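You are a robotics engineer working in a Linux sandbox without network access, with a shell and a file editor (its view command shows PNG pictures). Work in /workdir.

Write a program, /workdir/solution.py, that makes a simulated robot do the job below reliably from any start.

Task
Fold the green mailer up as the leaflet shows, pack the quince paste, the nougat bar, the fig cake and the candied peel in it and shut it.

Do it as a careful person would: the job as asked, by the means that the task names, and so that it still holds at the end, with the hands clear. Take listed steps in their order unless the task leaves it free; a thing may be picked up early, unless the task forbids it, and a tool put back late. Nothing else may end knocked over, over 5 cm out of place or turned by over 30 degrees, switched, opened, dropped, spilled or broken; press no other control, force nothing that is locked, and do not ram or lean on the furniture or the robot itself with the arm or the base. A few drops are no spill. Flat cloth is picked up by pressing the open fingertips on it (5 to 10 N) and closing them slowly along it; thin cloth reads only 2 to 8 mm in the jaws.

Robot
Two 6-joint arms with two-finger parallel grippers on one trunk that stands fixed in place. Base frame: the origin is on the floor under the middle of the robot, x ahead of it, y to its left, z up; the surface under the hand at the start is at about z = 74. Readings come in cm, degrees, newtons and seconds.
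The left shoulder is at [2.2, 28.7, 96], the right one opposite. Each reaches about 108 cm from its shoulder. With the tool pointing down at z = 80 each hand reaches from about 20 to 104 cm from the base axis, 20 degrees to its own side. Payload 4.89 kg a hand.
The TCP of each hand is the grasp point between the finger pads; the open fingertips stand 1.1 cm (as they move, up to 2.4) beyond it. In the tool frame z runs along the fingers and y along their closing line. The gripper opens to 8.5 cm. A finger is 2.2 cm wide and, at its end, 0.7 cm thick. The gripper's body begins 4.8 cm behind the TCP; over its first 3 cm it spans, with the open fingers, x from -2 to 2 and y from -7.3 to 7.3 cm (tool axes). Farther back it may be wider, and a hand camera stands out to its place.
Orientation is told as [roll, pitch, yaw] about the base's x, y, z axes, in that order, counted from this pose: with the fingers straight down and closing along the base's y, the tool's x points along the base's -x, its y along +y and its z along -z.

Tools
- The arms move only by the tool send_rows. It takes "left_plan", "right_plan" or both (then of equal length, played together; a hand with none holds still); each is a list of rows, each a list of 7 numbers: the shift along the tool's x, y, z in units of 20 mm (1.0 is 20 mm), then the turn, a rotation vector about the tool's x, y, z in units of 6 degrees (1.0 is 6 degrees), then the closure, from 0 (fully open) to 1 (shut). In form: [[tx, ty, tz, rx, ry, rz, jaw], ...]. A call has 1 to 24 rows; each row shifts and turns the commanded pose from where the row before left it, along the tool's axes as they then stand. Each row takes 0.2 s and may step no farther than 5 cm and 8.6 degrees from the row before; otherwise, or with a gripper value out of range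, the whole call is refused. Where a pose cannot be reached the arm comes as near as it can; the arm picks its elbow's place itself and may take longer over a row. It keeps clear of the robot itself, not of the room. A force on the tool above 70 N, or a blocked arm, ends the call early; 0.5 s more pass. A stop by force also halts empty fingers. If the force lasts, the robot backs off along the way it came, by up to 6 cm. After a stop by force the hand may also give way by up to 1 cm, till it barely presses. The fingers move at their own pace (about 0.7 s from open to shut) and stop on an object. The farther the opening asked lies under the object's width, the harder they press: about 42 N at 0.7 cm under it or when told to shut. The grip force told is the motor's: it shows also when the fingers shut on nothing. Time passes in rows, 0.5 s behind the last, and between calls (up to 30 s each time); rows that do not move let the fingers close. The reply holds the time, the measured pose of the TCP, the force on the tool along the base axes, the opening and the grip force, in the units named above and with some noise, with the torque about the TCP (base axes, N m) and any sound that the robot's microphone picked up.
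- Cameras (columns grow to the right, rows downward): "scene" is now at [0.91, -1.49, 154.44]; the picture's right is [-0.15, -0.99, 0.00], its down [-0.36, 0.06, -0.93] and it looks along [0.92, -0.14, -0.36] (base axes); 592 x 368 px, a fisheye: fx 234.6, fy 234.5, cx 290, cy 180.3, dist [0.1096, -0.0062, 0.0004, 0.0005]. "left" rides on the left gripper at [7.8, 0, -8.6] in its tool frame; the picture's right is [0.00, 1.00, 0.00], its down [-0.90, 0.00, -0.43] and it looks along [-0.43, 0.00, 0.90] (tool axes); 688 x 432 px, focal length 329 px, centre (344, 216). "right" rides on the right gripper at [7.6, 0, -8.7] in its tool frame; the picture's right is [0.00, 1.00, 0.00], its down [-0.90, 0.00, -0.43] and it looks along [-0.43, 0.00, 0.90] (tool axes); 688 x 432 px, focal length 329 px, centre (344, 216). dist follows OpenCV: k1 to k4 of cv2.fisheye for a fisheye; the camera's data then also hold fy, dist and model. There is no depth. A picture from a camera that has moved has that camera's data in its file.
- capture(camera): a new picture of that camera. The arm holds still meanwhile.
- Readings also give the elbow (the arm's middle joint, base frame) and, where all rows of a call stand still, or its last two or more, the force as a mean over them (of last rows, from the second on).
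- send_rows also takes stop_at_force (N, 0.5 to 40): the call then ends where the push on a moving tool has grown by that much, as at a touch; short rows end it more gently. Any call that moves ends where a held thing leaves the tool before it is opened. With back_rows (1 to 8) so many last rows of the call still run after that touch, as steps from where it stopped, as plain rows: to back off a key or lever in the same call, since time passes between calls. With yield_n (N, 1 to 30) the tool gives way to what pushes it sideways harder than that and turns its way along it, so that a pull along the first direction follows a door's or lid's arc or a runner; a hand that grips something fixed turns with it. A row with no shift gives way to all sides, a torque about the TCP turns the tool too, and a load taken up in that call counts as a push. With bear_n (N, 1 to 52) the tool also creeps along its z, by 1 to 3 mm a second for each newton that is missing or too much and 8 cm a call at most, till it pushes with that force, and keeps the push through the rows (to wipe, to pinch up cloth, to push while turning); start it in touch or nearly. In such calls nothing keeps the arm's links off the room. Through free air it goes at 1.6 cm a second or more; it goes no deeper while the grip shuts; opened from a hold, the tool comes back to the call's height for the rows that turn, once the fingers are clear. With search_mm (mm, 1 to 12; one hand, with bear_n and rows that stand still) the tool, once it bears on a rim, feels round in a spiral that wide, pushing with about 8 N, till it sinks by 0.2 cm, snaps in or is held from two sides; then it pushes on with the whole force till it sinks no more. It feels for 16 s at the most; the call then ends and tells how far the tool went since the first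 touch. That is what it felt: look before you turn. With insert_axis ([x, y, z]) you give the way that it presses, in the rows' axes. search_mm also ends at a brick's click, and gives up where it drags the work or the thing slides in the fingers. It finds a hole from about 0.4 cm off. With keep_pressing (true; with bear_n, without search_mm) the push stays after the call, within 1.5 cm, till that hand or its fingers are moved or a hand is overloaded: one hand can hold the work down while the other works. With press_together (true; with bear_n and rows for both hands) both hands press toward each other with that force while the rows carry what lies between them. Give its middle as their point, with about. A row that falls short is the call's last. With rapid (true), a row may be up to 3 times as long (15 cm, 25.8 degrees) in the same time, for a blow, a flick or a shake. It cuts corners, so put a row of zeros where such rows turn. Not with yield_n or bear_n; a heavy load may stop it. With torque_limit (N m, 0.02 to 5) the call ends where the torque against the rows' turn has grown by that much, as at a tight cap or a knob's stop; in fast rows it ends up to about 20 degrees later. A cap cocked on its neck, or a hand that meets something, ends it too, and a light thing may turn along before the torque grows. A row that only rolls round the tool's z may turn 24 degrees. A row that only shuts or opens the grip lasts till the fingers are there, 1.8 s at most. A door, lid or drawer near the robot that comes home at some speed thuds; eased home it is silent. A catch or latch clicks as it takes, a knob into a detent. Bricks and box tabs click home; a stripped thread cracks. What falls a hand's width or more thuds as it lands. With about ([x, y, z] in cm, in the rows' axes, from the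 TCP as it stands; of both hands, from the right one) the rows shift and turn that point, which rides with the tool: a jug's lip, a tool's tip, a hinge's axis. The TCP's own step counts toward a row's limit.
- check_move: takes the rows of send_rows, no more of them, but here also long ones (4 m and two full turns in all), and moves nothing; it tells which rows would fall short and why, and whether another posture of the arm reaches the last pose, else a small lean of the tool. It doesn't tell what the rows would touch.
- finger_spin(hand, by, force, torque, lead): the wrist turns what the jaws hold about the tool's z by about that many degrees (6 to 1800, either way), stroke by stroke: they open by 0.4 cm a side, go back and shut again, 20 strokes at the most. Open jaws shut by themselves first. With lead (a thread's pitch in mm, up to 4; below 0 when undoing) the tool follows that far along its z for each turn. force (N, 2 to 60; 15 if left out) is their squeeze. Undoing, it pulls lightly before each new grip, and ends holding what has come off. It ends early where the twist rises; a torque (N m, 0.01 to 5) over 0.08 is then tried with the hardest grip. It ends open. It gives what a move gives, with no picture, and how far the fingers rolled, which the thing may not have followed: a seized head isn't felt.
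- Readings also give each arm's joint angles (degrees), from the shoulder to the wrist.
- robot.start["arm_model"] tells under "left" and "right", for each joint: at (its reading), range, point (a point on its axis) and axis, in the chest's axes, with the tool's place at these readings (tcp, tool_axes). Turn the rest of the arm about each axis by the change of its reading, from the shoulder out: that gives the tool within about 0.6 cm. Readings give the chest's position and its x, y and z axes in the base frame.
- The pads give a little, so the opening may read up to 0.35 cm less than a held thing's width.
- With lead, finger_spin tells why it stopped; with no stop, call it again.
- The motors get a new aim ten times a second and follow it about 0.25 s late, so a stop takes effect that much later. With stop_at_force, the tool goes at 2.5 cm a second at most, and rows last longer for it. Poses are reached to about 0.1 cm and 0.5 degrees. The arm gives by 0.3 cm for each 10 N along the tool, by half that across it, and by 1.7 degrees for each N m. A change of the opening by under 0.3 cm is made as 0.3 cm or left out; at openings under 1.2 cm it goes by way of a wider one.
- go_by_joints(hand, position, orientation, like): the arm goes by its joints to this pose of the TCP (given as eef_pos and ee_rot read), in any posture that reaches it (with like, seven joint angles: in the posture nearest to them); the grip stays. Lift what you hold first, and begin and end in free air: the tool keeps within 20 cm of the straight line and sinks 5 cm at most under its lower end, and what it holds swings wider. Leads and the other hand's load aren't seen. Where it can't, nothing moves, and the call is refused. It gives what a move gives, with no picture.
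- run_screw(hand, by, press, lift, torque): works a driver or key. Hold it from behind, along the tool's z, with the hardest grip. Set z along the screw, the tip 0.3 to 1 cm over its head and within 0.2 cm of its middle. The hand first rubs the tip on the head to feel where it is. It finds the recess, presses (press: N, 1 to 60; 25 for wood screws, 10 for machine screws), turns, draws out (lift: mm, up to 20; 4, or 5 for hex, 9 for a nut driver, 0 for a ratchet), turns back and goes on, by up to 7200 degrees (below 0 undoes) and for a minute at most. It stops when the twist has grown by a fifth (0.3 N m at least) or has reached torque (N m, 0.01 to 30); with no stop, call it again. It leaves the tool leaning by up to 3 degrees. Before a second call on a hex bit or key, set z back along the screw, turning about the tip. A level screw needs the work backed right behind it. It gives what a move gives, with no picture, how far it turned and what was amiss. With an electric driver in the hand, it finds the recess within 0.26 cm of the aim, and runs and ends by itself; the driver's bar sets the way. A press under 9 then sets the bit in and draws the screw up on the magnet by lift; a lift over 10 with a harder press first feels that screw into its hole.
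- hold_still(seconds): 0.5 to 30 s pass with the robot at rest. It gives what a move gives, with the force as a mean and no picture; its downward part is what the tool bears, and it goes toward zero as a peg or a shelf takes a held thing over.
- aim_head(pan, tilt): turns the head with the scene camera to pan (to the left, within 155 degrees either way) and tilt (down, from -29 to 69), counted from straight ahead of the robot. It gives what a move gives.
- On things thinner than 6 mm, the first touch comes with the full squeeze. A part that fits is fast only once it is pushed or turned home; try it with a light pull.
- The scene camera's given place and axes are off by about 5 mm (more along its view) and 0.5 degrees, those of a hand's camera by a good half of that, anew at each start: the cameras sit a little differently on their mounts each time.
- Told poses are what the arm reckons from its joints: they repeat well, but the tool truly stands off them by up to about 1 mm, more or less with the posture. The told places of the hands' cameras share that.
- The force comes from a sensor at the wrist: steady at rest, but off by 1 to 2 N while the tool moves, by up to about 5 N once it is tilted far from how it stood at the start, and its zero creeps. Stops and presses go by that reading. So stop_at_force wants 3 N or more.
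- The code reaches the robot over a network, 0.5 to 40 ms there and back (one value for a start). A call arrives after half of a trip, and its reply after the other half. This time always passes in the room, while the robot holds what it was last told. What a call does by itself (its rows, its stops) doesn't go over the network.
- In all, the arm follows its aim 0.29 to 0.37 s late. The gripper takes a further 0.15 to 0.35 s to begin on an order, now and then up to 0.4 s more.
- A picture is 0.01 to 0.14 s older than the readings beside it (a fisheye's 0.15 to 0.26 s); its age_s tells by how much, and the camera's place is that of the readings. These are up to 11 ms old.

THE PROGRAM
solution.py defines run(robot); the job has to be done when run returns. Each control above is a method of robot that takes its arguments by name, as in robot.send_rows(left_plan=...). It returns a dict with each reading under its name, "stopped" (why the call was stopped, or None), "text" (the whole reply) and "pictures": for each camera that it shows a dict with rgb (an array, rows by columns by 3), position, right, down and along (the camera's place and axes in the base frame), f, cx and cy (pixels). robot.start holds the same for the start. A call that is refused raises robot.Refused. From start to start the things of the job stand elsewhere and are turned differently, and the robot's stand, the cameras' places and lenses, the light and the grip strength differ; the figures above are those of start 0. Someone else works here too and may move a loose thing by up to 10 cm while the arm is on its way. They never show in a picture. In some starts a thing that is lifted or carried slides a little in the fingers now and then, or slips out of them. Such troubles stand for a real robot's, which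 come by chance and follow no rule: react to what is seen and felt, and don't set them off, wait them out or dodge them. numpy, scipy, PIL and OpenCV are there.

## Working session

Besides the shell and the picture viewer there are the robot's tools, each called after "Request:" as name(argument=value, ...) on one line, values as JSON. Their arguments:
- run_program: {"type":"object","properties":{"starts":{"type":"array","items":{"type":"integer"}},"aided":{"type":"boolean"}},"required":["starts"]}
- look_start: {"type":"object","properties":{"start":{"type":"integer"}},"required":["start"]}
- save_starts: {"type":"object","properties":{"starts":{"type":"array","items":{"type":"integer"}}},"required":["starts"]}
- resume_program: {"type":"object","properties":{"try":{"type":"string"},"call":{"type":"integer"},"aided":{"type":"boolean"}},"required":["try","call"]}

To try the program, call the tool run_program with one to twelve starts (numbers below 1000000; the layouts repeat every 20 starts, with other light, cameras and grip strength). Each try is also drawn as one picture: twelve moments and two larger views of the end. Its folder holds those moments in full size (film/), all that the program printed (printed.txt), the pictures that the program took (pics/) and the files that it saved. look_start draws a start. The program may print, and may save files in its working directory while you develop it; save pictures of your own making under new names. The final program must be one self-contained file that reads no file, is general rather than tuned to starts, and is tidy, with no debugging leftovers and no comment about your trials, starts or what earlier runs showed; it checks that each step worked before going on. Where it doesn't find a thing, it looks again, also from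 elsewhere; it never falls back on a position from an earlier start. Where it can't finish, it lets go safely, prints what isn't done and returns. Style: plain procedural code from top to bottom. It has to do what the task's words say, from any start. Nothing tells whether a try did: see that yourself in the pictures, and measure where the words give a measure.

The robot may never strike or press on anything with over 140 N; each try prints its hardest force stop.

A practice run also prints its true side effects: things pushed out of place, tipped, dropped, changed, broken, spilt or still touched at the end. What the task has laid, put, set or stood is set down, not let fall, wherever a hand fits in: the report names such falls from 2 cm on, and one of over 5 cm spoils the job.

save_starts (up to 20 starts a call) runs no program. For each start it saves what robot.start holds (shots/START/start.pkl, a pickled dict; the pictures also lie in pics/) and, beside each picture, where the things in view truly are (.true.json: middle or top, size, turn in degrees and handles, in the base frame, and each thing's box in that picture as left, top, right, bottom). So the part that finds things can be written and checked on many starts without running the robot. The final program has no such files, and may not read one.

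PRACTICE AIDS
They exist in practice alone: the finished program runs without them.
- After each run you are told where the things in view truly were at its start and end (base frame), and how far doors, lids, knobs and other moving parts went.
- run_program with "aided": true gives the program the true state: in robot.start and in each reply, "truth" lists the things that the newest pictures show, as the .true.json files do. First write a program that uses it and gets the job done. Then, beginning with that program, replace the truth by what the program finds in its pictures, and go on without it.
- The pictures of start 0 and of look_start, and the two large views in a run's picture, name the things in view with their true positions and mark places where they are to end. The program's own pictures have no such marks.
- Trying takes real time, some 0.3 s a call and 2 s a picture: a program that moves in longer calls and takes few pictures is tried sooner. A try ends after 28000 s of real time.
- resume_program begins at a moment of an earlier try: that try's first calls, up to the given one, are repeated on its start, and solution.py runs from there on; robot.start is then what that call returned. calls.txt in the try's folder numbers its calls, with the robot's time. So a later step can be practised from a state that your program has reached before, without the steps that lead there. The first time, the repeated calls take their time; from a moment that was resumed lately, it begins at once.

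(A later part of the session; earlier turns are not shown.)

View /workdir/pics/m_scene_0.png

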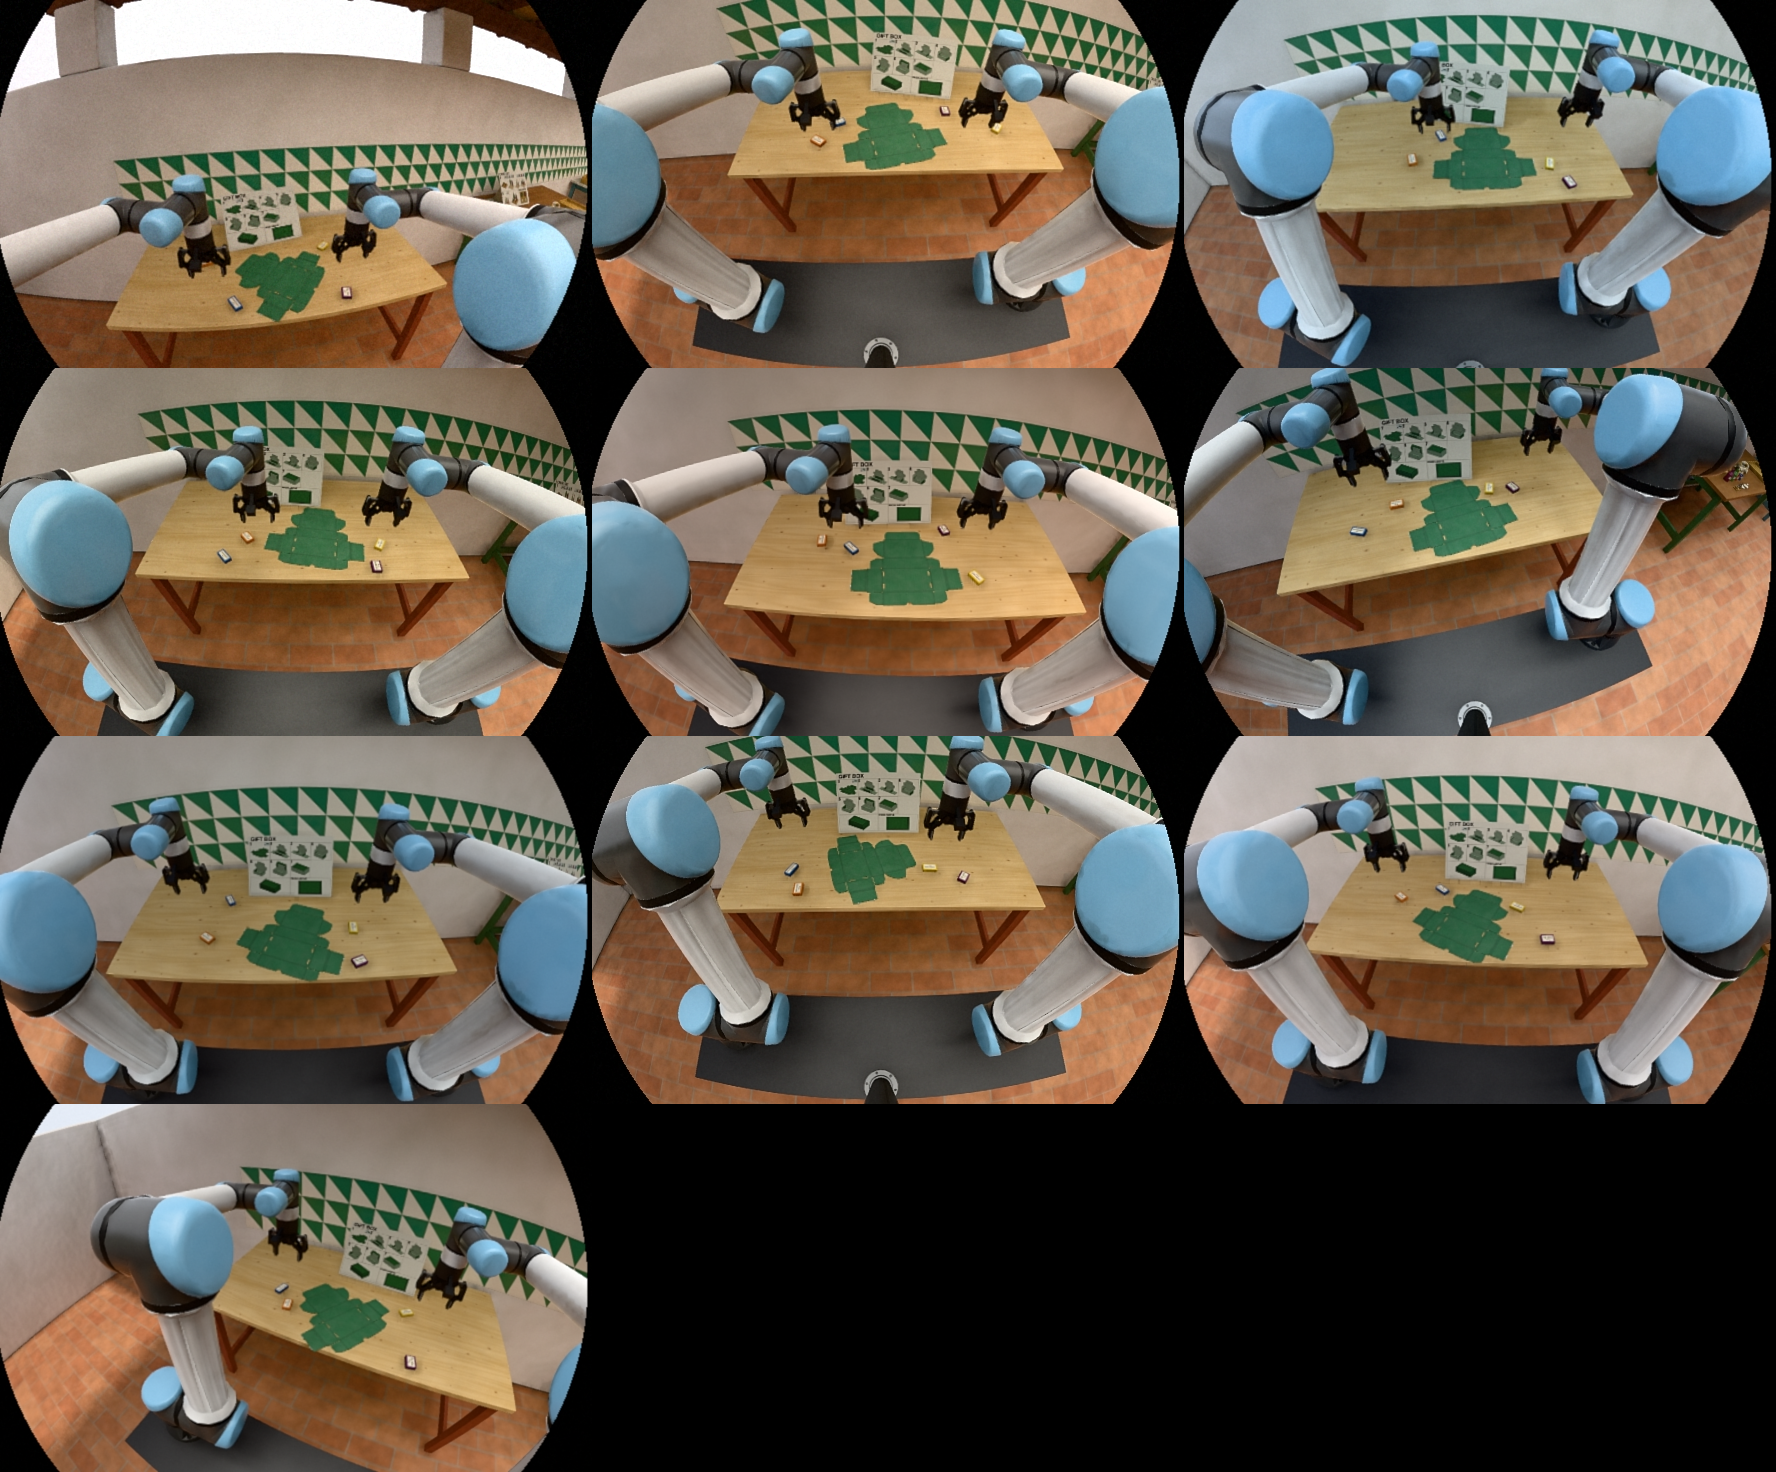

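View /workdir/pics/m_scene_1.png

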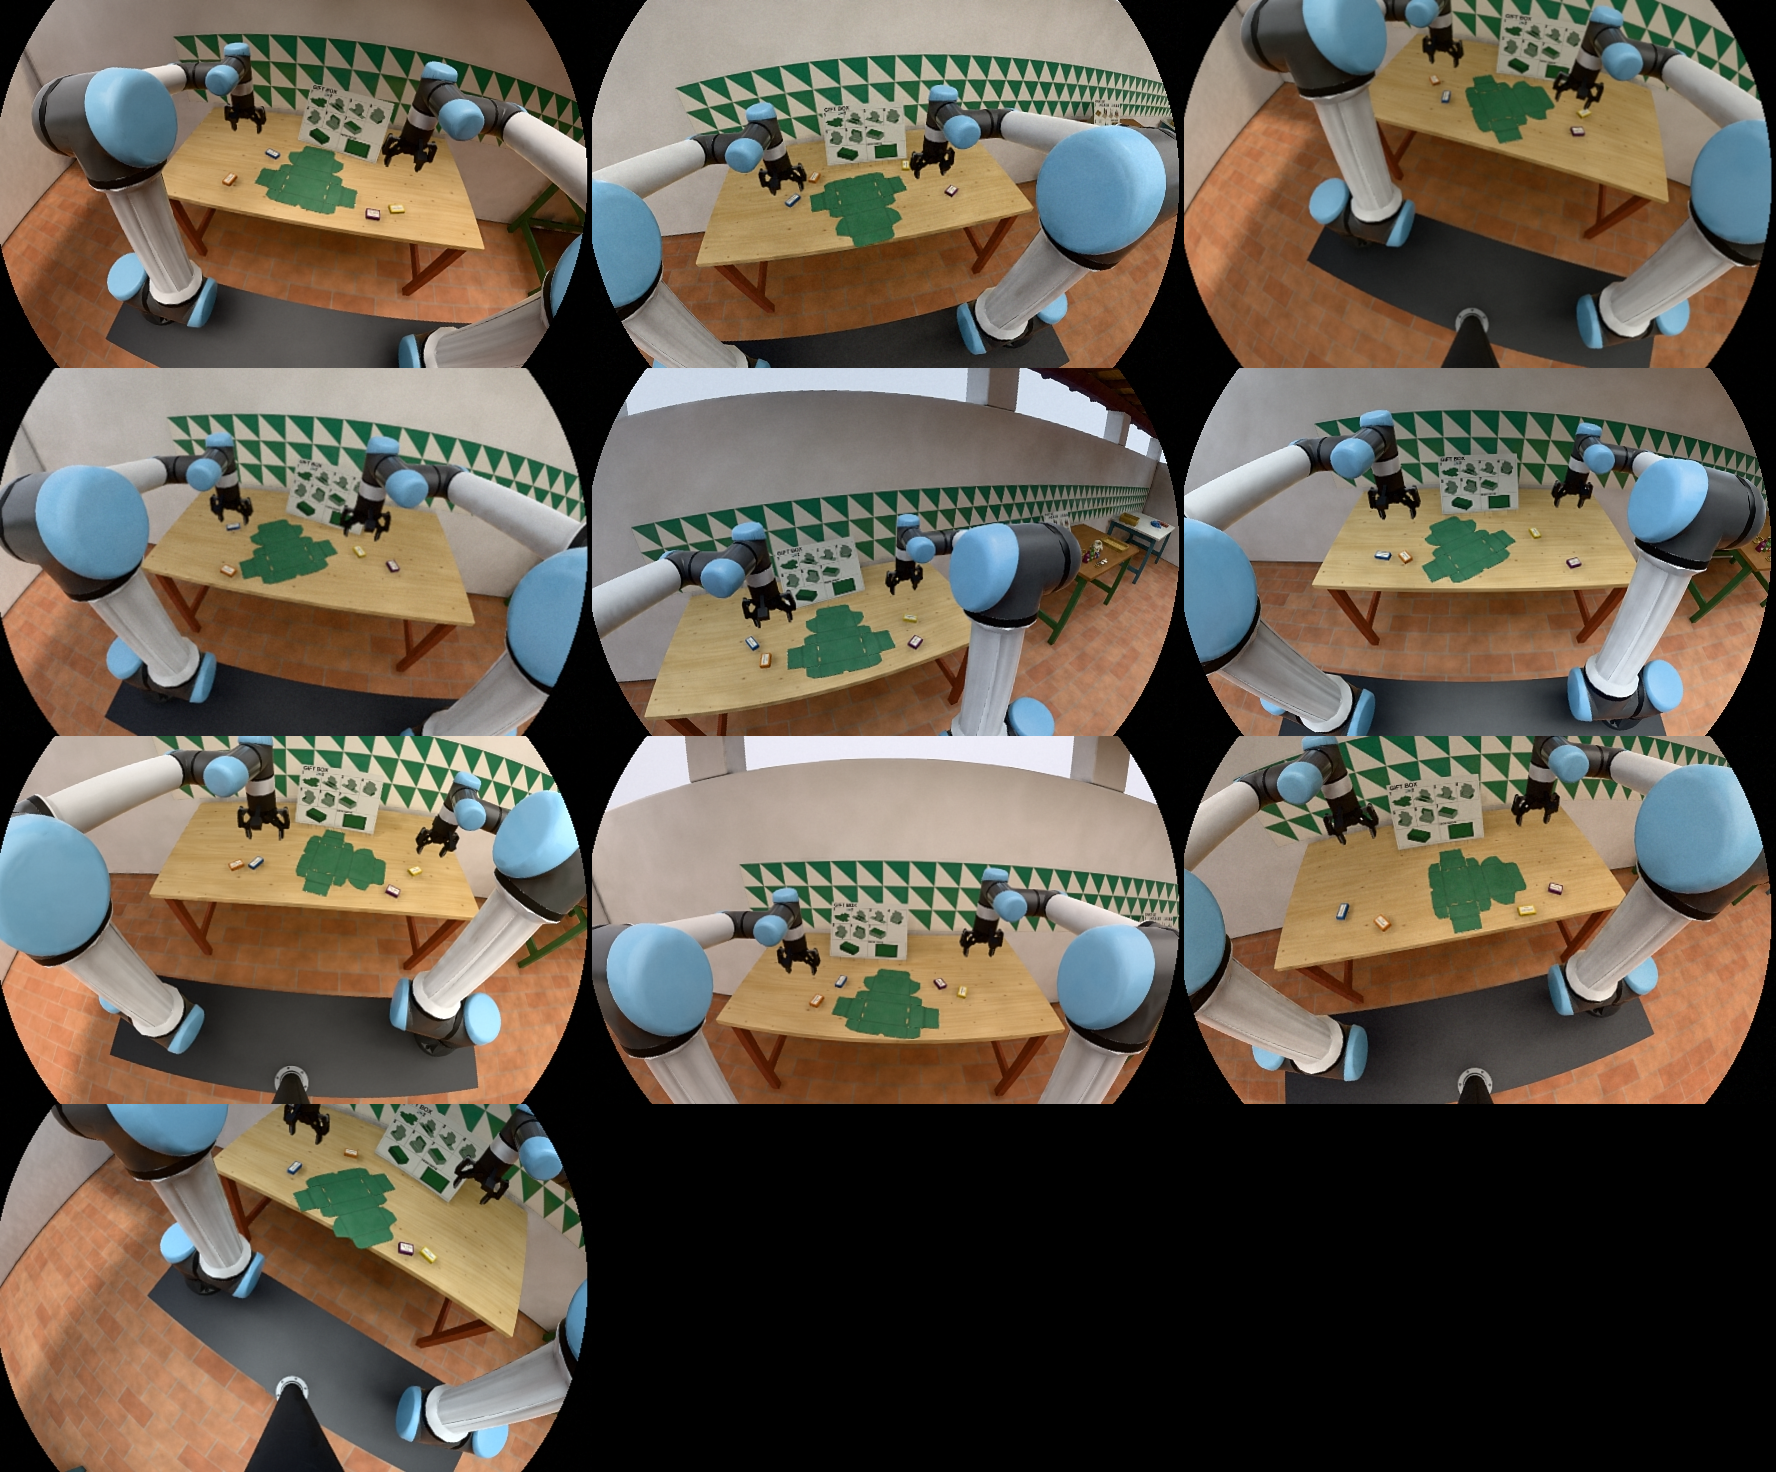

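```bash
cd /workdir; cat > cam.py <<'E'
import numpy as np, cv2
def ray(p,u,v):
    if p.get('model')=='fisheye':
        K=np.array([[p['f'],0,p['cx']],[0,p['fy'],p['cy']],[0,0,1.]])
        q=cv2.fisheye.undistortPoints(np.array([[[u,v]]],float),K,np.array(p['dist'],float))[0,0]
    else: q=((u-p['cx'])/p['f'],(v-p['cy'])/p['f'])
    d=np.array(p['along'])+q[0]*np.array(p['right'])+q[1]*np.array(p['down'])
    return d/np.linalg.norm(d)
def onplane(p,u,v,z=74.):
    d=ray(p,u,v); o=np.array(p['position']); return o+d*(z-o[2])/d[2]
def proj(p,P):
    P=np.asarray(P,float); d=P-np.array(p['position'])
    x=d@np.array(p['right']); y=d@np.array(p['down']); z=d@np.array(p['along'])
    if p.get('model')=='fisheye':
        r=np.hypot(x,y); th=np.arctan2(r,z); k=p['dist']
        td=th*(1+k[0]*th**2+k[1]*th**4+k[2]*th**6+k[3]*th**8)
        return np.stack([p['cx']+p['f']*td*x/(r+1e-9),p['cy']+p['fy']*td*y/(r+1e-9)],-1)
    return np.stack([p['cx']+p['f']*x/z,p['cy']+p['f']*y/z],-1)
def topview(p,x0,x1,y0,y1,s,z=74.):
    xs=np.arange(x1,x0,-1/s); ys=np.arange(y1,y0,-1/s)
    X,Y=np.meshgrid(xs,ys,indexing='ij')
    uv=proj(p,np.stack([X,Y,np.full_like(X,z)],-1)).astype(np.float32)
    return cv2.remap(p['rgb'],uv[...,0],uv[...,1],cv2.INTER_CUBIC)
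E
python3 - <<'E'
import pickle,cam,numpy as np
from PIL import Image,ImageDraw
ims=[]
for s in range(20):
    p=pickle.load(open(f'/workdir/shots/{s}/start.pkl','rb'))['pictures']['scene']
    im=Image.fromarray(cam.topview(p,20,140,-90,90,2.5)); d=ImageDraw.Draw(im)
    for x in range(40,140,20): d.line([0,(140-x)*2.5,10,(140-x)*2.5],fill='white'); d.text((12,(140-x)*2.5-5),str(x),fill='white')
    d.text((200,280),'start %d'%s,fill='white')
    ims.append(im)
w,h=ims[0].size
M=Image.new('RGB',(w*4,h*5))
for i,im in enumerate(ims): M.paste(im,((i%4)*w,(i//4)*h))
M.save('/workdir/pics/tops.png')
E
```

```text
(no output)
```

View /workdir/pics/tops.png

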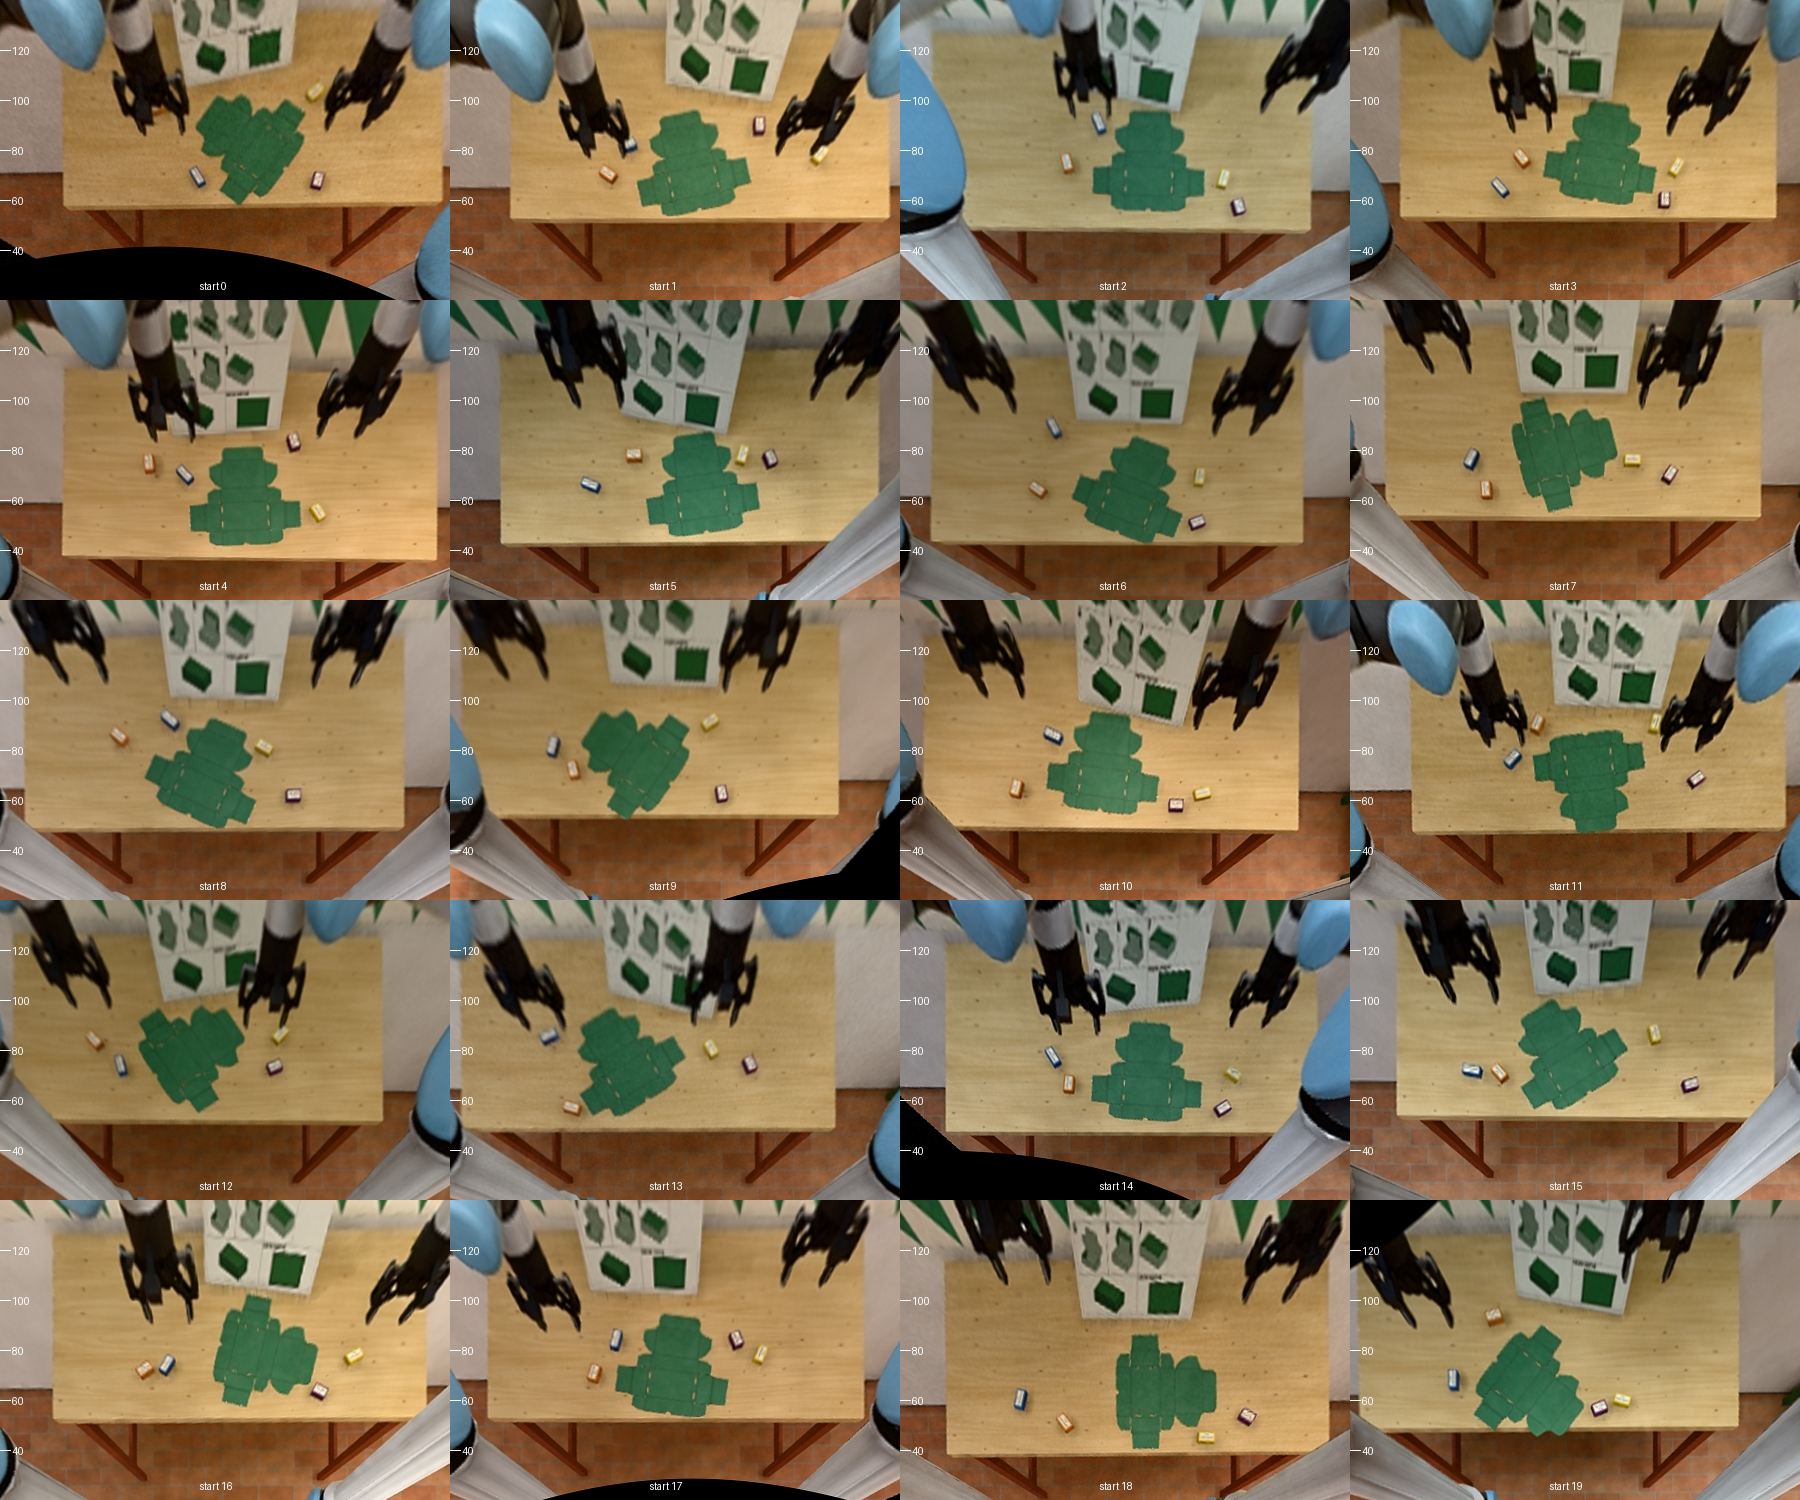

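```bash
cd /workdir; cat > lib0.py <<'E'
import numpy as np, cv2, time, json, pickle
from scipy.spatial.transform import Rotation as Rot, Slerp
R0=np.diag([-1.,1,-1])
def rpy2R(r): return Rot.from_euler('xyz',r,degrees=True).as_matrix()@R0
def R2rpy(R): return Rot.from_matrix(R@R0).as_euler('xyz',degrees=True)
def rot(ax,deg):
    ax=np.array(ax,float); return Rot.from_rotvec(ax/np.linalg.norm(ax)*np.radians(deg)).as_matrix()
S={}
def init(robot):
    S['robot']=robot; S['r']=robot.start
    for h in('left','right'):
        S[h]=[np.array(robot.start[h+'_eef_pos'],float),rpy2R(robot.start[h+'_ee_rot']),1-min(1,robot.start[h+'_finger_gap']/8.5)]
def meas(h): return np.array(S['r'][h+'_eef_pos'],float),rpy2R(S['r'][h+'_ee_rot'])
def rows_to(p,R,p1,R1,j,n):
    out=[]; rv=Rot.from_matrix(R.T@R1).as_rotvec()
    for i in range(n):
        Ri=R@Rot.from_rotvec(rv*i/n).as_matrix()
        out.append([*(Ri.T@(p1-p)/n/2),*(np.degrees(rv)/n/6),j])
    return out
def move(h,p1=None,R1=None,j=None,step=4.,ang=8.,hold=0,**kw):
    p,R,j0=S[h]
    p1=p if p1 is None else np.array(p1,float); R1=R if R1 is None else R1; j=j0 if j is None else j
    n=max(1,int(np.ceil(max(np.linalg.norm(p1-p)/step,np.degrees(Rot.from_matrix(R.T@R1).magnitude())/ang))))
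    rows=rows_to(p,R,p1,R1,j,n)+[[0]*6+[j]]*hold
    rows=[[float(x) for x in r] for r in rows]
    for i in range(0,len(rows),24):
        r=S['robot'].send_rows(**{h+'_plan':rows[i:i+24]},**kw); S['r']=r
        if r['stopped']: break
    S[h]=[p1,R1,j]
    if r['stopped']:
        S[h]=[*meas(h),j]
    return r
E
cat > solution.py <<'E'
exec(open('/workdir/lib0.py').read())
def run(robot):
    init(robot)
    t=time.time()
    r=move('left',[50,35,105]); print(r['text'],time.time()-t, list(r.keys()), list(r['pictures']))
    for p,rp in [([60,0,98],[0,-45,0]),([72,10,100],[0,-45,0]),([72,-10,100],[0,-45,0]),([72,10,92],[0,-45,0]),([72,-10,92],[0,-45,0]),([72,10,84],[0,-45,0]),([72,-10,84],[0,-45,0]),([50,-8,100],[0,25,0]),([50,-20,88],[0,25,0]),([45,-8,88],[0,25,0]),([50,4,88],[0,25,0]),([66,-8,90],[0,25,0])]:
        r=move('right',p,rpy2R(rp)); print(r['text'],time.time()-t)
        r=robot.capture(camera='right'); print(time.time()-t)
E
```

```text
(no output)
```

Request:
run_program(starts=[4], aided=true)

```text
start 4: the program ran to its end; ended at 24 s after 25 calls; force stops 0; side effects: none; picture: runs/002_start4/film.png
truly, at the start (base frame, cm): green mailer middle [54.4, -8.0, 74.1], turned -87.0 degrees; quince paste middle [74.0, 30.1, 74.9], turned -173.0 degrees; green mailer inside top [54.8, -8.0, 74.3], turned -87.0 degrees; nougat bar middle [69.8, 16.0, 74.8], turned 44.0 degrees; fig cake middle [83.1, -26.7, 74.9], turned 17.0 degrees; candied peel middle [55.7, -36.5, 74.8], turned 34.0 degrees; green mailer left inner wall middle [53.4, 11.1, 74.1], turned to 0.0 degrees (shut 90.0, open 0.0); green mailer left wall top middle [53.5, 7.9, 74.1], turned to 0.0 degrees (shut 90.0, open 0.0); green mailer left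 outer wall middle [53.7, 4.7, 74.1], turned to -0.0 degrees (shut 90.0, open 0.0); green mailer right inner wall middle [55.4, -27.2, 74.1], turned to 0.0 degrees (shut 90.0, open 0.0); green mailer right wall top middle [55.2, -24.0, 74.1], turned to 0.0 degrees (shut 90.0, open 0.0); green mailer right outer wall middle [55.1, -20.8, 74.1], turned to -0.0 degrees (shut 90.0, open 0.0); green mailer left back ear middle [62.1, 4.4, 74.1], turned to 0.0 degrees (shut 90.0, open 0.0); green mailer left front ear middle [45.3, 3.5, 74.1], turned to -0.0 degrees (shut 90.0, open 0.0); green mailer right front ear middle [46.6, -20.4, 74.1], turned to -0.0 degrees (shut 90.0, open 0.0); green mailer right back ear middle [63.4, -19.5, 74.1], turned to 0.0 degrees (shut 90.0, open 0.0)
truly, at the end (base frame, cm): green mailer middle [54.4, -8.0, 74.1], turned -87.0 degrees; quince paste middle [74.0, 30.1, 74.9], turned -173.0 degrees; green mailer inside top [54.8, -8.0, 74.3], turned -87.0 degrees; nougat bar middle [69.8, 16.0, 74.8], turned 44.0 degrees; fig cake middle [83.1, -26.7, 74.9], turned 17.0 degrees; candied peel middle [55.7, -36.5, 74.8], turned 34.0 degrees; green mailer back wall middle [62.9, -7.6, 74.1], turned to -0.0 degrees (shut 90.0, open 0.0); green mailer lid middle [71.3, -7.1, 74.1], turned to -0.0 degrees (shut 90.0, open 0.0); green mailer right lid wing middle [72.0, -17.9, 74.1], turned to 0.0 degrees (shut 90.0, open 0.0); green mailer right back ear middle [63.4, -19.5, 74.1], turned to 0.0 degrees (shut 90.0, open 0.0); green mailer left lid wing middle [70.8, 3.7, 74.1], turned to 0.0 degrees (shut 90.0, open 0.0); green mailer left back ear middle [62.1, 4.4, 74.1], turned to 0.0 degrees (shut 90.0, open 0.0); green mailer tuck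 flap middle [79.3, -6.7, 74.1], turned to -0.0 degrees (shut 90.0, open 0.0); green mailer right outer wall middle [55.1, -20.8, 74.1], turned to -0.0 degrees (shut 90.0, open 0.0); green mailer left outer wall middle [53.7, 4.7, 74.1], turned to -0.0 degrees (shut 90.0, open 0.0); green mailer right wall top middle [55.2, -24.0, 74.1], turned to 0.0 degrees (shut 90.0, open 0.0)
truly, parts that move: green mailer left inner wall turns from 90 (shut) to 0 (open) degrees: 0 at the start, 0 to 0 on the way, 0 at the end; green mailer left wall top turns from 90 (shut) to 0 (open) degrees: 0 at the start, 0 to 0 on the way, 0 at the end; green mailer left outer wall turns from 90 (shut) to 0 (open) degrees: -0 at the start, -0 to -0 on the way, -0 at the end; green mailer right inner wall turns from 90 (shut) to 0 (open) degrees: 0 at the start, 0 to 0 on the way, 0 at the end; green mailer right wall top turns from 90 (shut) to 0 (open) degrees: 0 at the start, 0 to 0 on the way, 0 at the end; green mailer right outer wall turns from 90 (shut) to 0 (open) degrees: -0 at the start, -0 to -0 on the way, -0 at the end; green mailer left back ear turns from 90 (shut) to 0 (open) degrees: 0 at the start, 0 to 0 on the way, 0 at the end; green mailer left front ear turns from 90 (shut) to 0 (open) degrees: -0 at the start, -0 to -0 on the way, -0 at the end
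ead pan, tilt: [1.6, 47.2] 15.389838695526123
15.887814283370972
clock: 20.9
left_eef_pos: [49.96, 35.04, 105.03]
left_ee_rot: [0.2, 0.1, -0.1]
left_contact_force: [0.0, 0.1, 0.5]
left_torque: [0.02, -0.01, 0.02]
left_finger_gap: 8.52
left_finger_force: 0.1
left_joint angles: [-8.4, -7.6, 0.0, 110.7, 103.0, 90.2, -8.5]
left_elbow: [0.51, 40.5, 138.11]
right_eef_pos: [44.98, -8.05, 88.01]
right_ee_rot: [-0.3, 24.9, 0.1]
right_contact_force: [-0.9, -0.4, -1.0]
right_torque: [0.08, -0.05, -0.04]
right_finger_gap: 8.52
right_finger_force: 0.1
right_joint angles: [21.8, 22.5, 0.0, 100.5, 99.5, 81.3, 19.8]
right_elbow: [20.78, -35.28, 135.3]
right joints allow a turn about the tool's z of: [150.0, -190.0]
chest position: [-0.01, 0.01, 96.0]
chest axes: [[1.0, 0.0, 0.0], [0.0, 1.0, -0.0001], [0.0, 0.0001, 1.0]]
head pan, tilt: [1.6, 47.2] 16.660492420196533
17.18895435333252
clock: 22.5
left_eef_pos: [49.97, 35.05, 105.02]
left_ee_rot: [0.2, 0.1, -0.1]
left_contact_force: [0.1, -0.2, 0.7]
left_torque: [0.06, 0.0, 0.0]
left_finger_gap: 8.52
left_finger_force: 0.0
left_joint angles: [-8.4, -7.6, 0.0, 110.7, 103.0, 90.2, -8.5]
left_elbow: [0.51, 40.5, 138.11]
right_eef_pos: [50.0, 3.9, 87.97]
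right_ee_rot: [-0.3, 25.0, 0.1]
right_contact_force: [-1.3, -1.1, -1.2]
right_torque: [0.16, -0.13, -0.09]
right_finger_gap: 8.52
right_finger_force: 0.2
right_joint angles: [29.5, 36.2, 0.0, 78.9, 92.8, 78.3, 27.0]
right_elbow: [27.5, -29.0, 130.3]
right joints allow a turn about the tool's z of: [140.0, -200.0]
chest position: [-0.01, 0.01, 96.0]
chest axes: [[1.0, 0.0001, 0.0], [-0.0001, 1.0, -0.0001], [0.0, 0.0001, 1.0]]
head pan, tilt: [1.6, 47.2] 17.805084705352783
18.2828471660614
clock: 24.4
left_eef_pos: [49.97, 35.0, 105.03]
left_ee_rot: [0.2, 0.1, -0.1]
left_contact_force: [0.3, -0.4, 0.5]
left_torque: [0.08, 0.03, 0.01]
left_finger_gap: 8.52
left_finger_force: 0.0
left_joint angles: [-8.3, -7.6, 0.0, 110.7, 103.0, 90.2, -8.5]
left_elbow: [0.51, 40.5, 138.11]
right_eef_pos: [65.99, -8.13, 90.02]
right_ee_rot: [-0.1, 25.1, 0.1]
right_contact_force: [-1.3, -0.7, -0.9]
right_torque: [0.1, -0.11, -0.06]
right_finger_gap: 8.52
right_finger_force: 0.0
right_joint angles: [15.9, 44.7, 0.0, 60.4, 80.8, 83.5, 14.4]
right_elbow: [34.5, -33.11, 126.2]
right joints allow a turn about the tool's z of: [160.0, -190.0]
chest position: [0.0, -0.01, 96.0]
chest axes: [[1.0, 0.0, 0.0], [0.0, 1.0, 0.0], [0.0, 0.0, 1.0]]
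head pan, tilt: [1.6, 47.2] 19.216308116912842
19.986695289611816
```

```bash
cd /workdir; ls -R runs | head -80; head -30 runs/002_start4/printed.txt; cat runs/002_start4/calls.txt | cut -c1-200 | head
```

```text
runs:
002_start4

runs/002_start4:
calls.txt
film
film.png
pics
printed.txt
solution.py

runs/002_start4/film:
00_0s.png
01_0s.png
02_6s.png
03_6s.png
04_11s.png
05_11s.png
06_18s.png
07_18s.png
08_24s.png
09_24s.png
10_24s.png
11_24s.png

runs/002_start4/pics:
000_left.json
000_left.png
000_right.json
000_right.png
000_scene.json
000_scene.png
003_right.json
003_right.png
006_right.json
006_right.png
008_right.json
008_right.png
010_right.json
010_right.png
013_right.json
013_right.png
015_right.json
015_right.png
017_right.json
017_right.png
020_right.json
020_right.png
022_right.json
022_right.png
024_right.json
024_right.png
026_right.json
026_right.png
029_right.json
029_right.png
clock: 1.9
left_eef_pos: [49.98, 35.04, 105.03]
left_ee_rot: [0.0, 0.1, -0.1]
left_contact_force: [-0.3, -0.2, -0.3]
left_torque: [0.03, -0.05, -0.01]
left_finger_gap: 8.52
left_finger_force: 0.0
left_joint angles: [-8.5, -7.7, 0.0, 110.8, 103.0, 90.0, -8.6]
left_elbow: [0.51, 40.5, 138.11]
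right_eef_pos: [54.56, -27.71, 103.75]
right_ee_rot: [0.0, 0.0, 0.0]
right_contact_force: [-0.2, -0.2, -0.2]
right_torque: [0.01, -0.03, -0.01]
right_finger_gap: 8.52
right_finger_force: 0.1
right_joint angles: [1.0, 1.4, 0.0, 104.2, 105.6, 90.0, 1.0]
right_elbow: [7.0, -41.31, 138.51]
left joints allow a turn about the tool's z of: [160.0, -180.0]
chest position: [-0.01, 0.01, 96.0]
chest axes: [[1.0, 0.0001, 0.0], [-0.0001, 1.0, 0.0], [0.0, 0.0, 1.0]]
head pan, tilt: [1.6, 47.2] 1.2051494121551514 ['stopped', 'text', 'clock', 'left_eef_pos', 'left_ee_rot', 'left_contact_force', 'left_torque', 'left_finger_gap', 'left_finger_force', 'left_joint angles', 'left_elbow', 'right_eef_pos', 'right_ee_rot', 'right_contact_force', 'right_torque', 'right_finger_gap', 'right_finger_force', 'right_joint angles', 'right_elbow', "left joints allow a turn about the tool's z of", 'chest position', 'chest axes', 'head pan, tilt', 'truth', 'pictures'] []
clock: 4.3
left_eef_pos: [49.98, 35.03, 105.02]
left_ee_rot: [0.2, 0.1, -0.1]
left_contact_force: [-0.2, -0.2, -0.3]
left_torque: [0.04, -0.03, -0.01]
left_finger_gap: 8.52
left_finger_force: 0.0
left_joint angles: [-8.3, -7.6, 0.0, 110.7, 103.0, 90.2, -8.5]
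left_elbow: [0.51, 40.5, 138.11]
1 1.9 s send_rows
2 4.3 s send_rows
3 4.3 s capture
4 5.8 s send_rows
5 5.9 s capture
6 7.6 s send_rows
7 7.6 s capture
8 9.5 s send_rows
9 9.6 s capture
10 11.3 s send_rows
```

View /workdir/runs/002_start4/film.png

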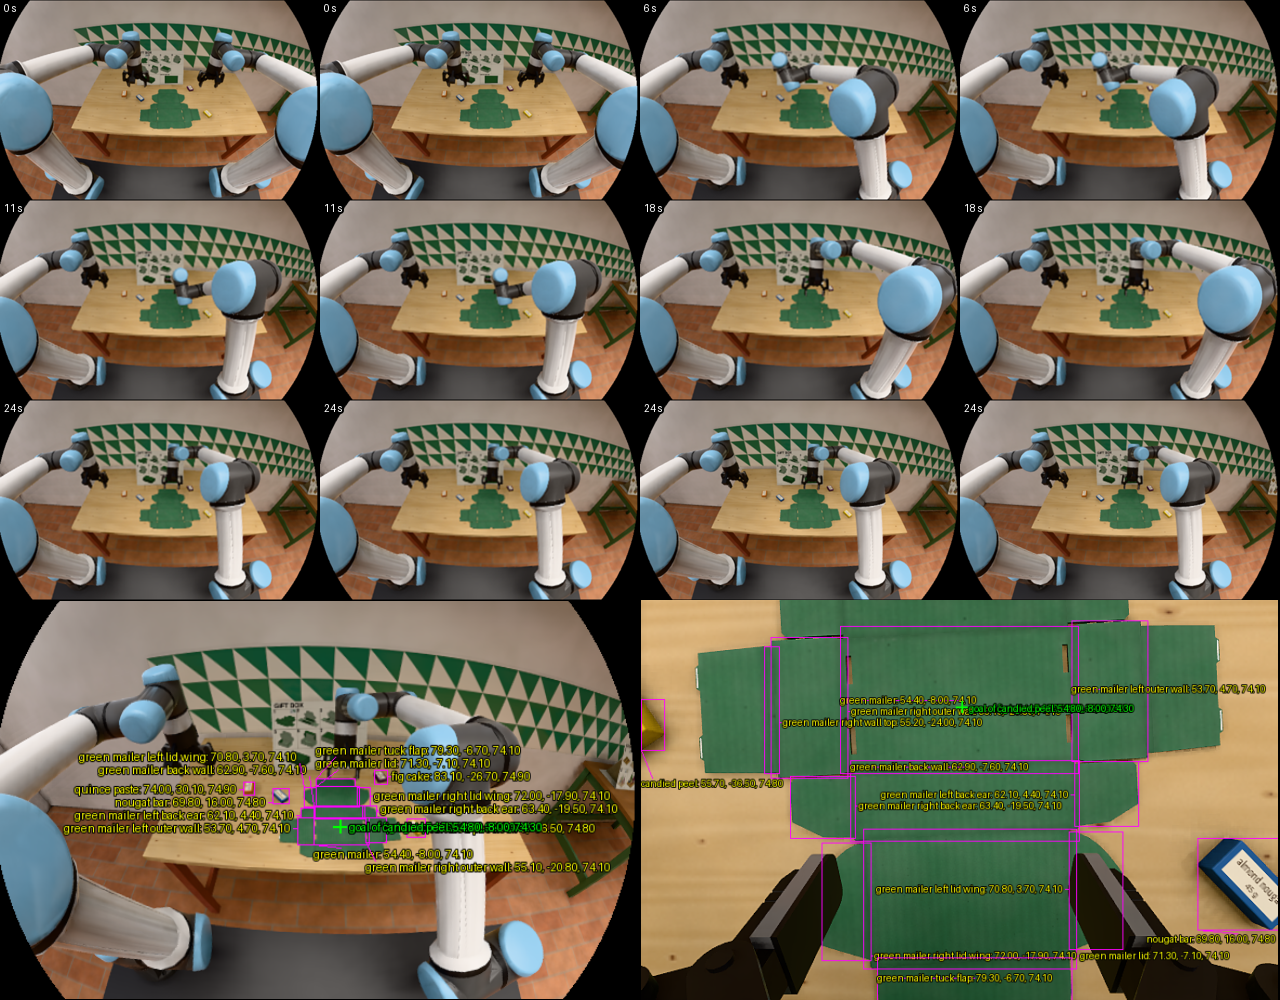

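```bash
cd /workdir; python3 - <<'E'
from PIL import Image
d='runs/002_start4/pics/'
ims=[Image.open(d+f'{n:03d}_right.png').rotate(180) for n in (6,8,10,13,15,17)]
w,h=ims[0].size
M=Image.new('RGB',(w*2,h*3))
for i,im in enumerate(ims): M.paste(im,((i%2)*w,(i//2)*h))
M.save('pics/a.png')
Image.open(d+'003_right.png').rotate(180).resize((1376,864),Image.LANCZOS).save('pics/b.png')
E
```

```text
(no output)
```

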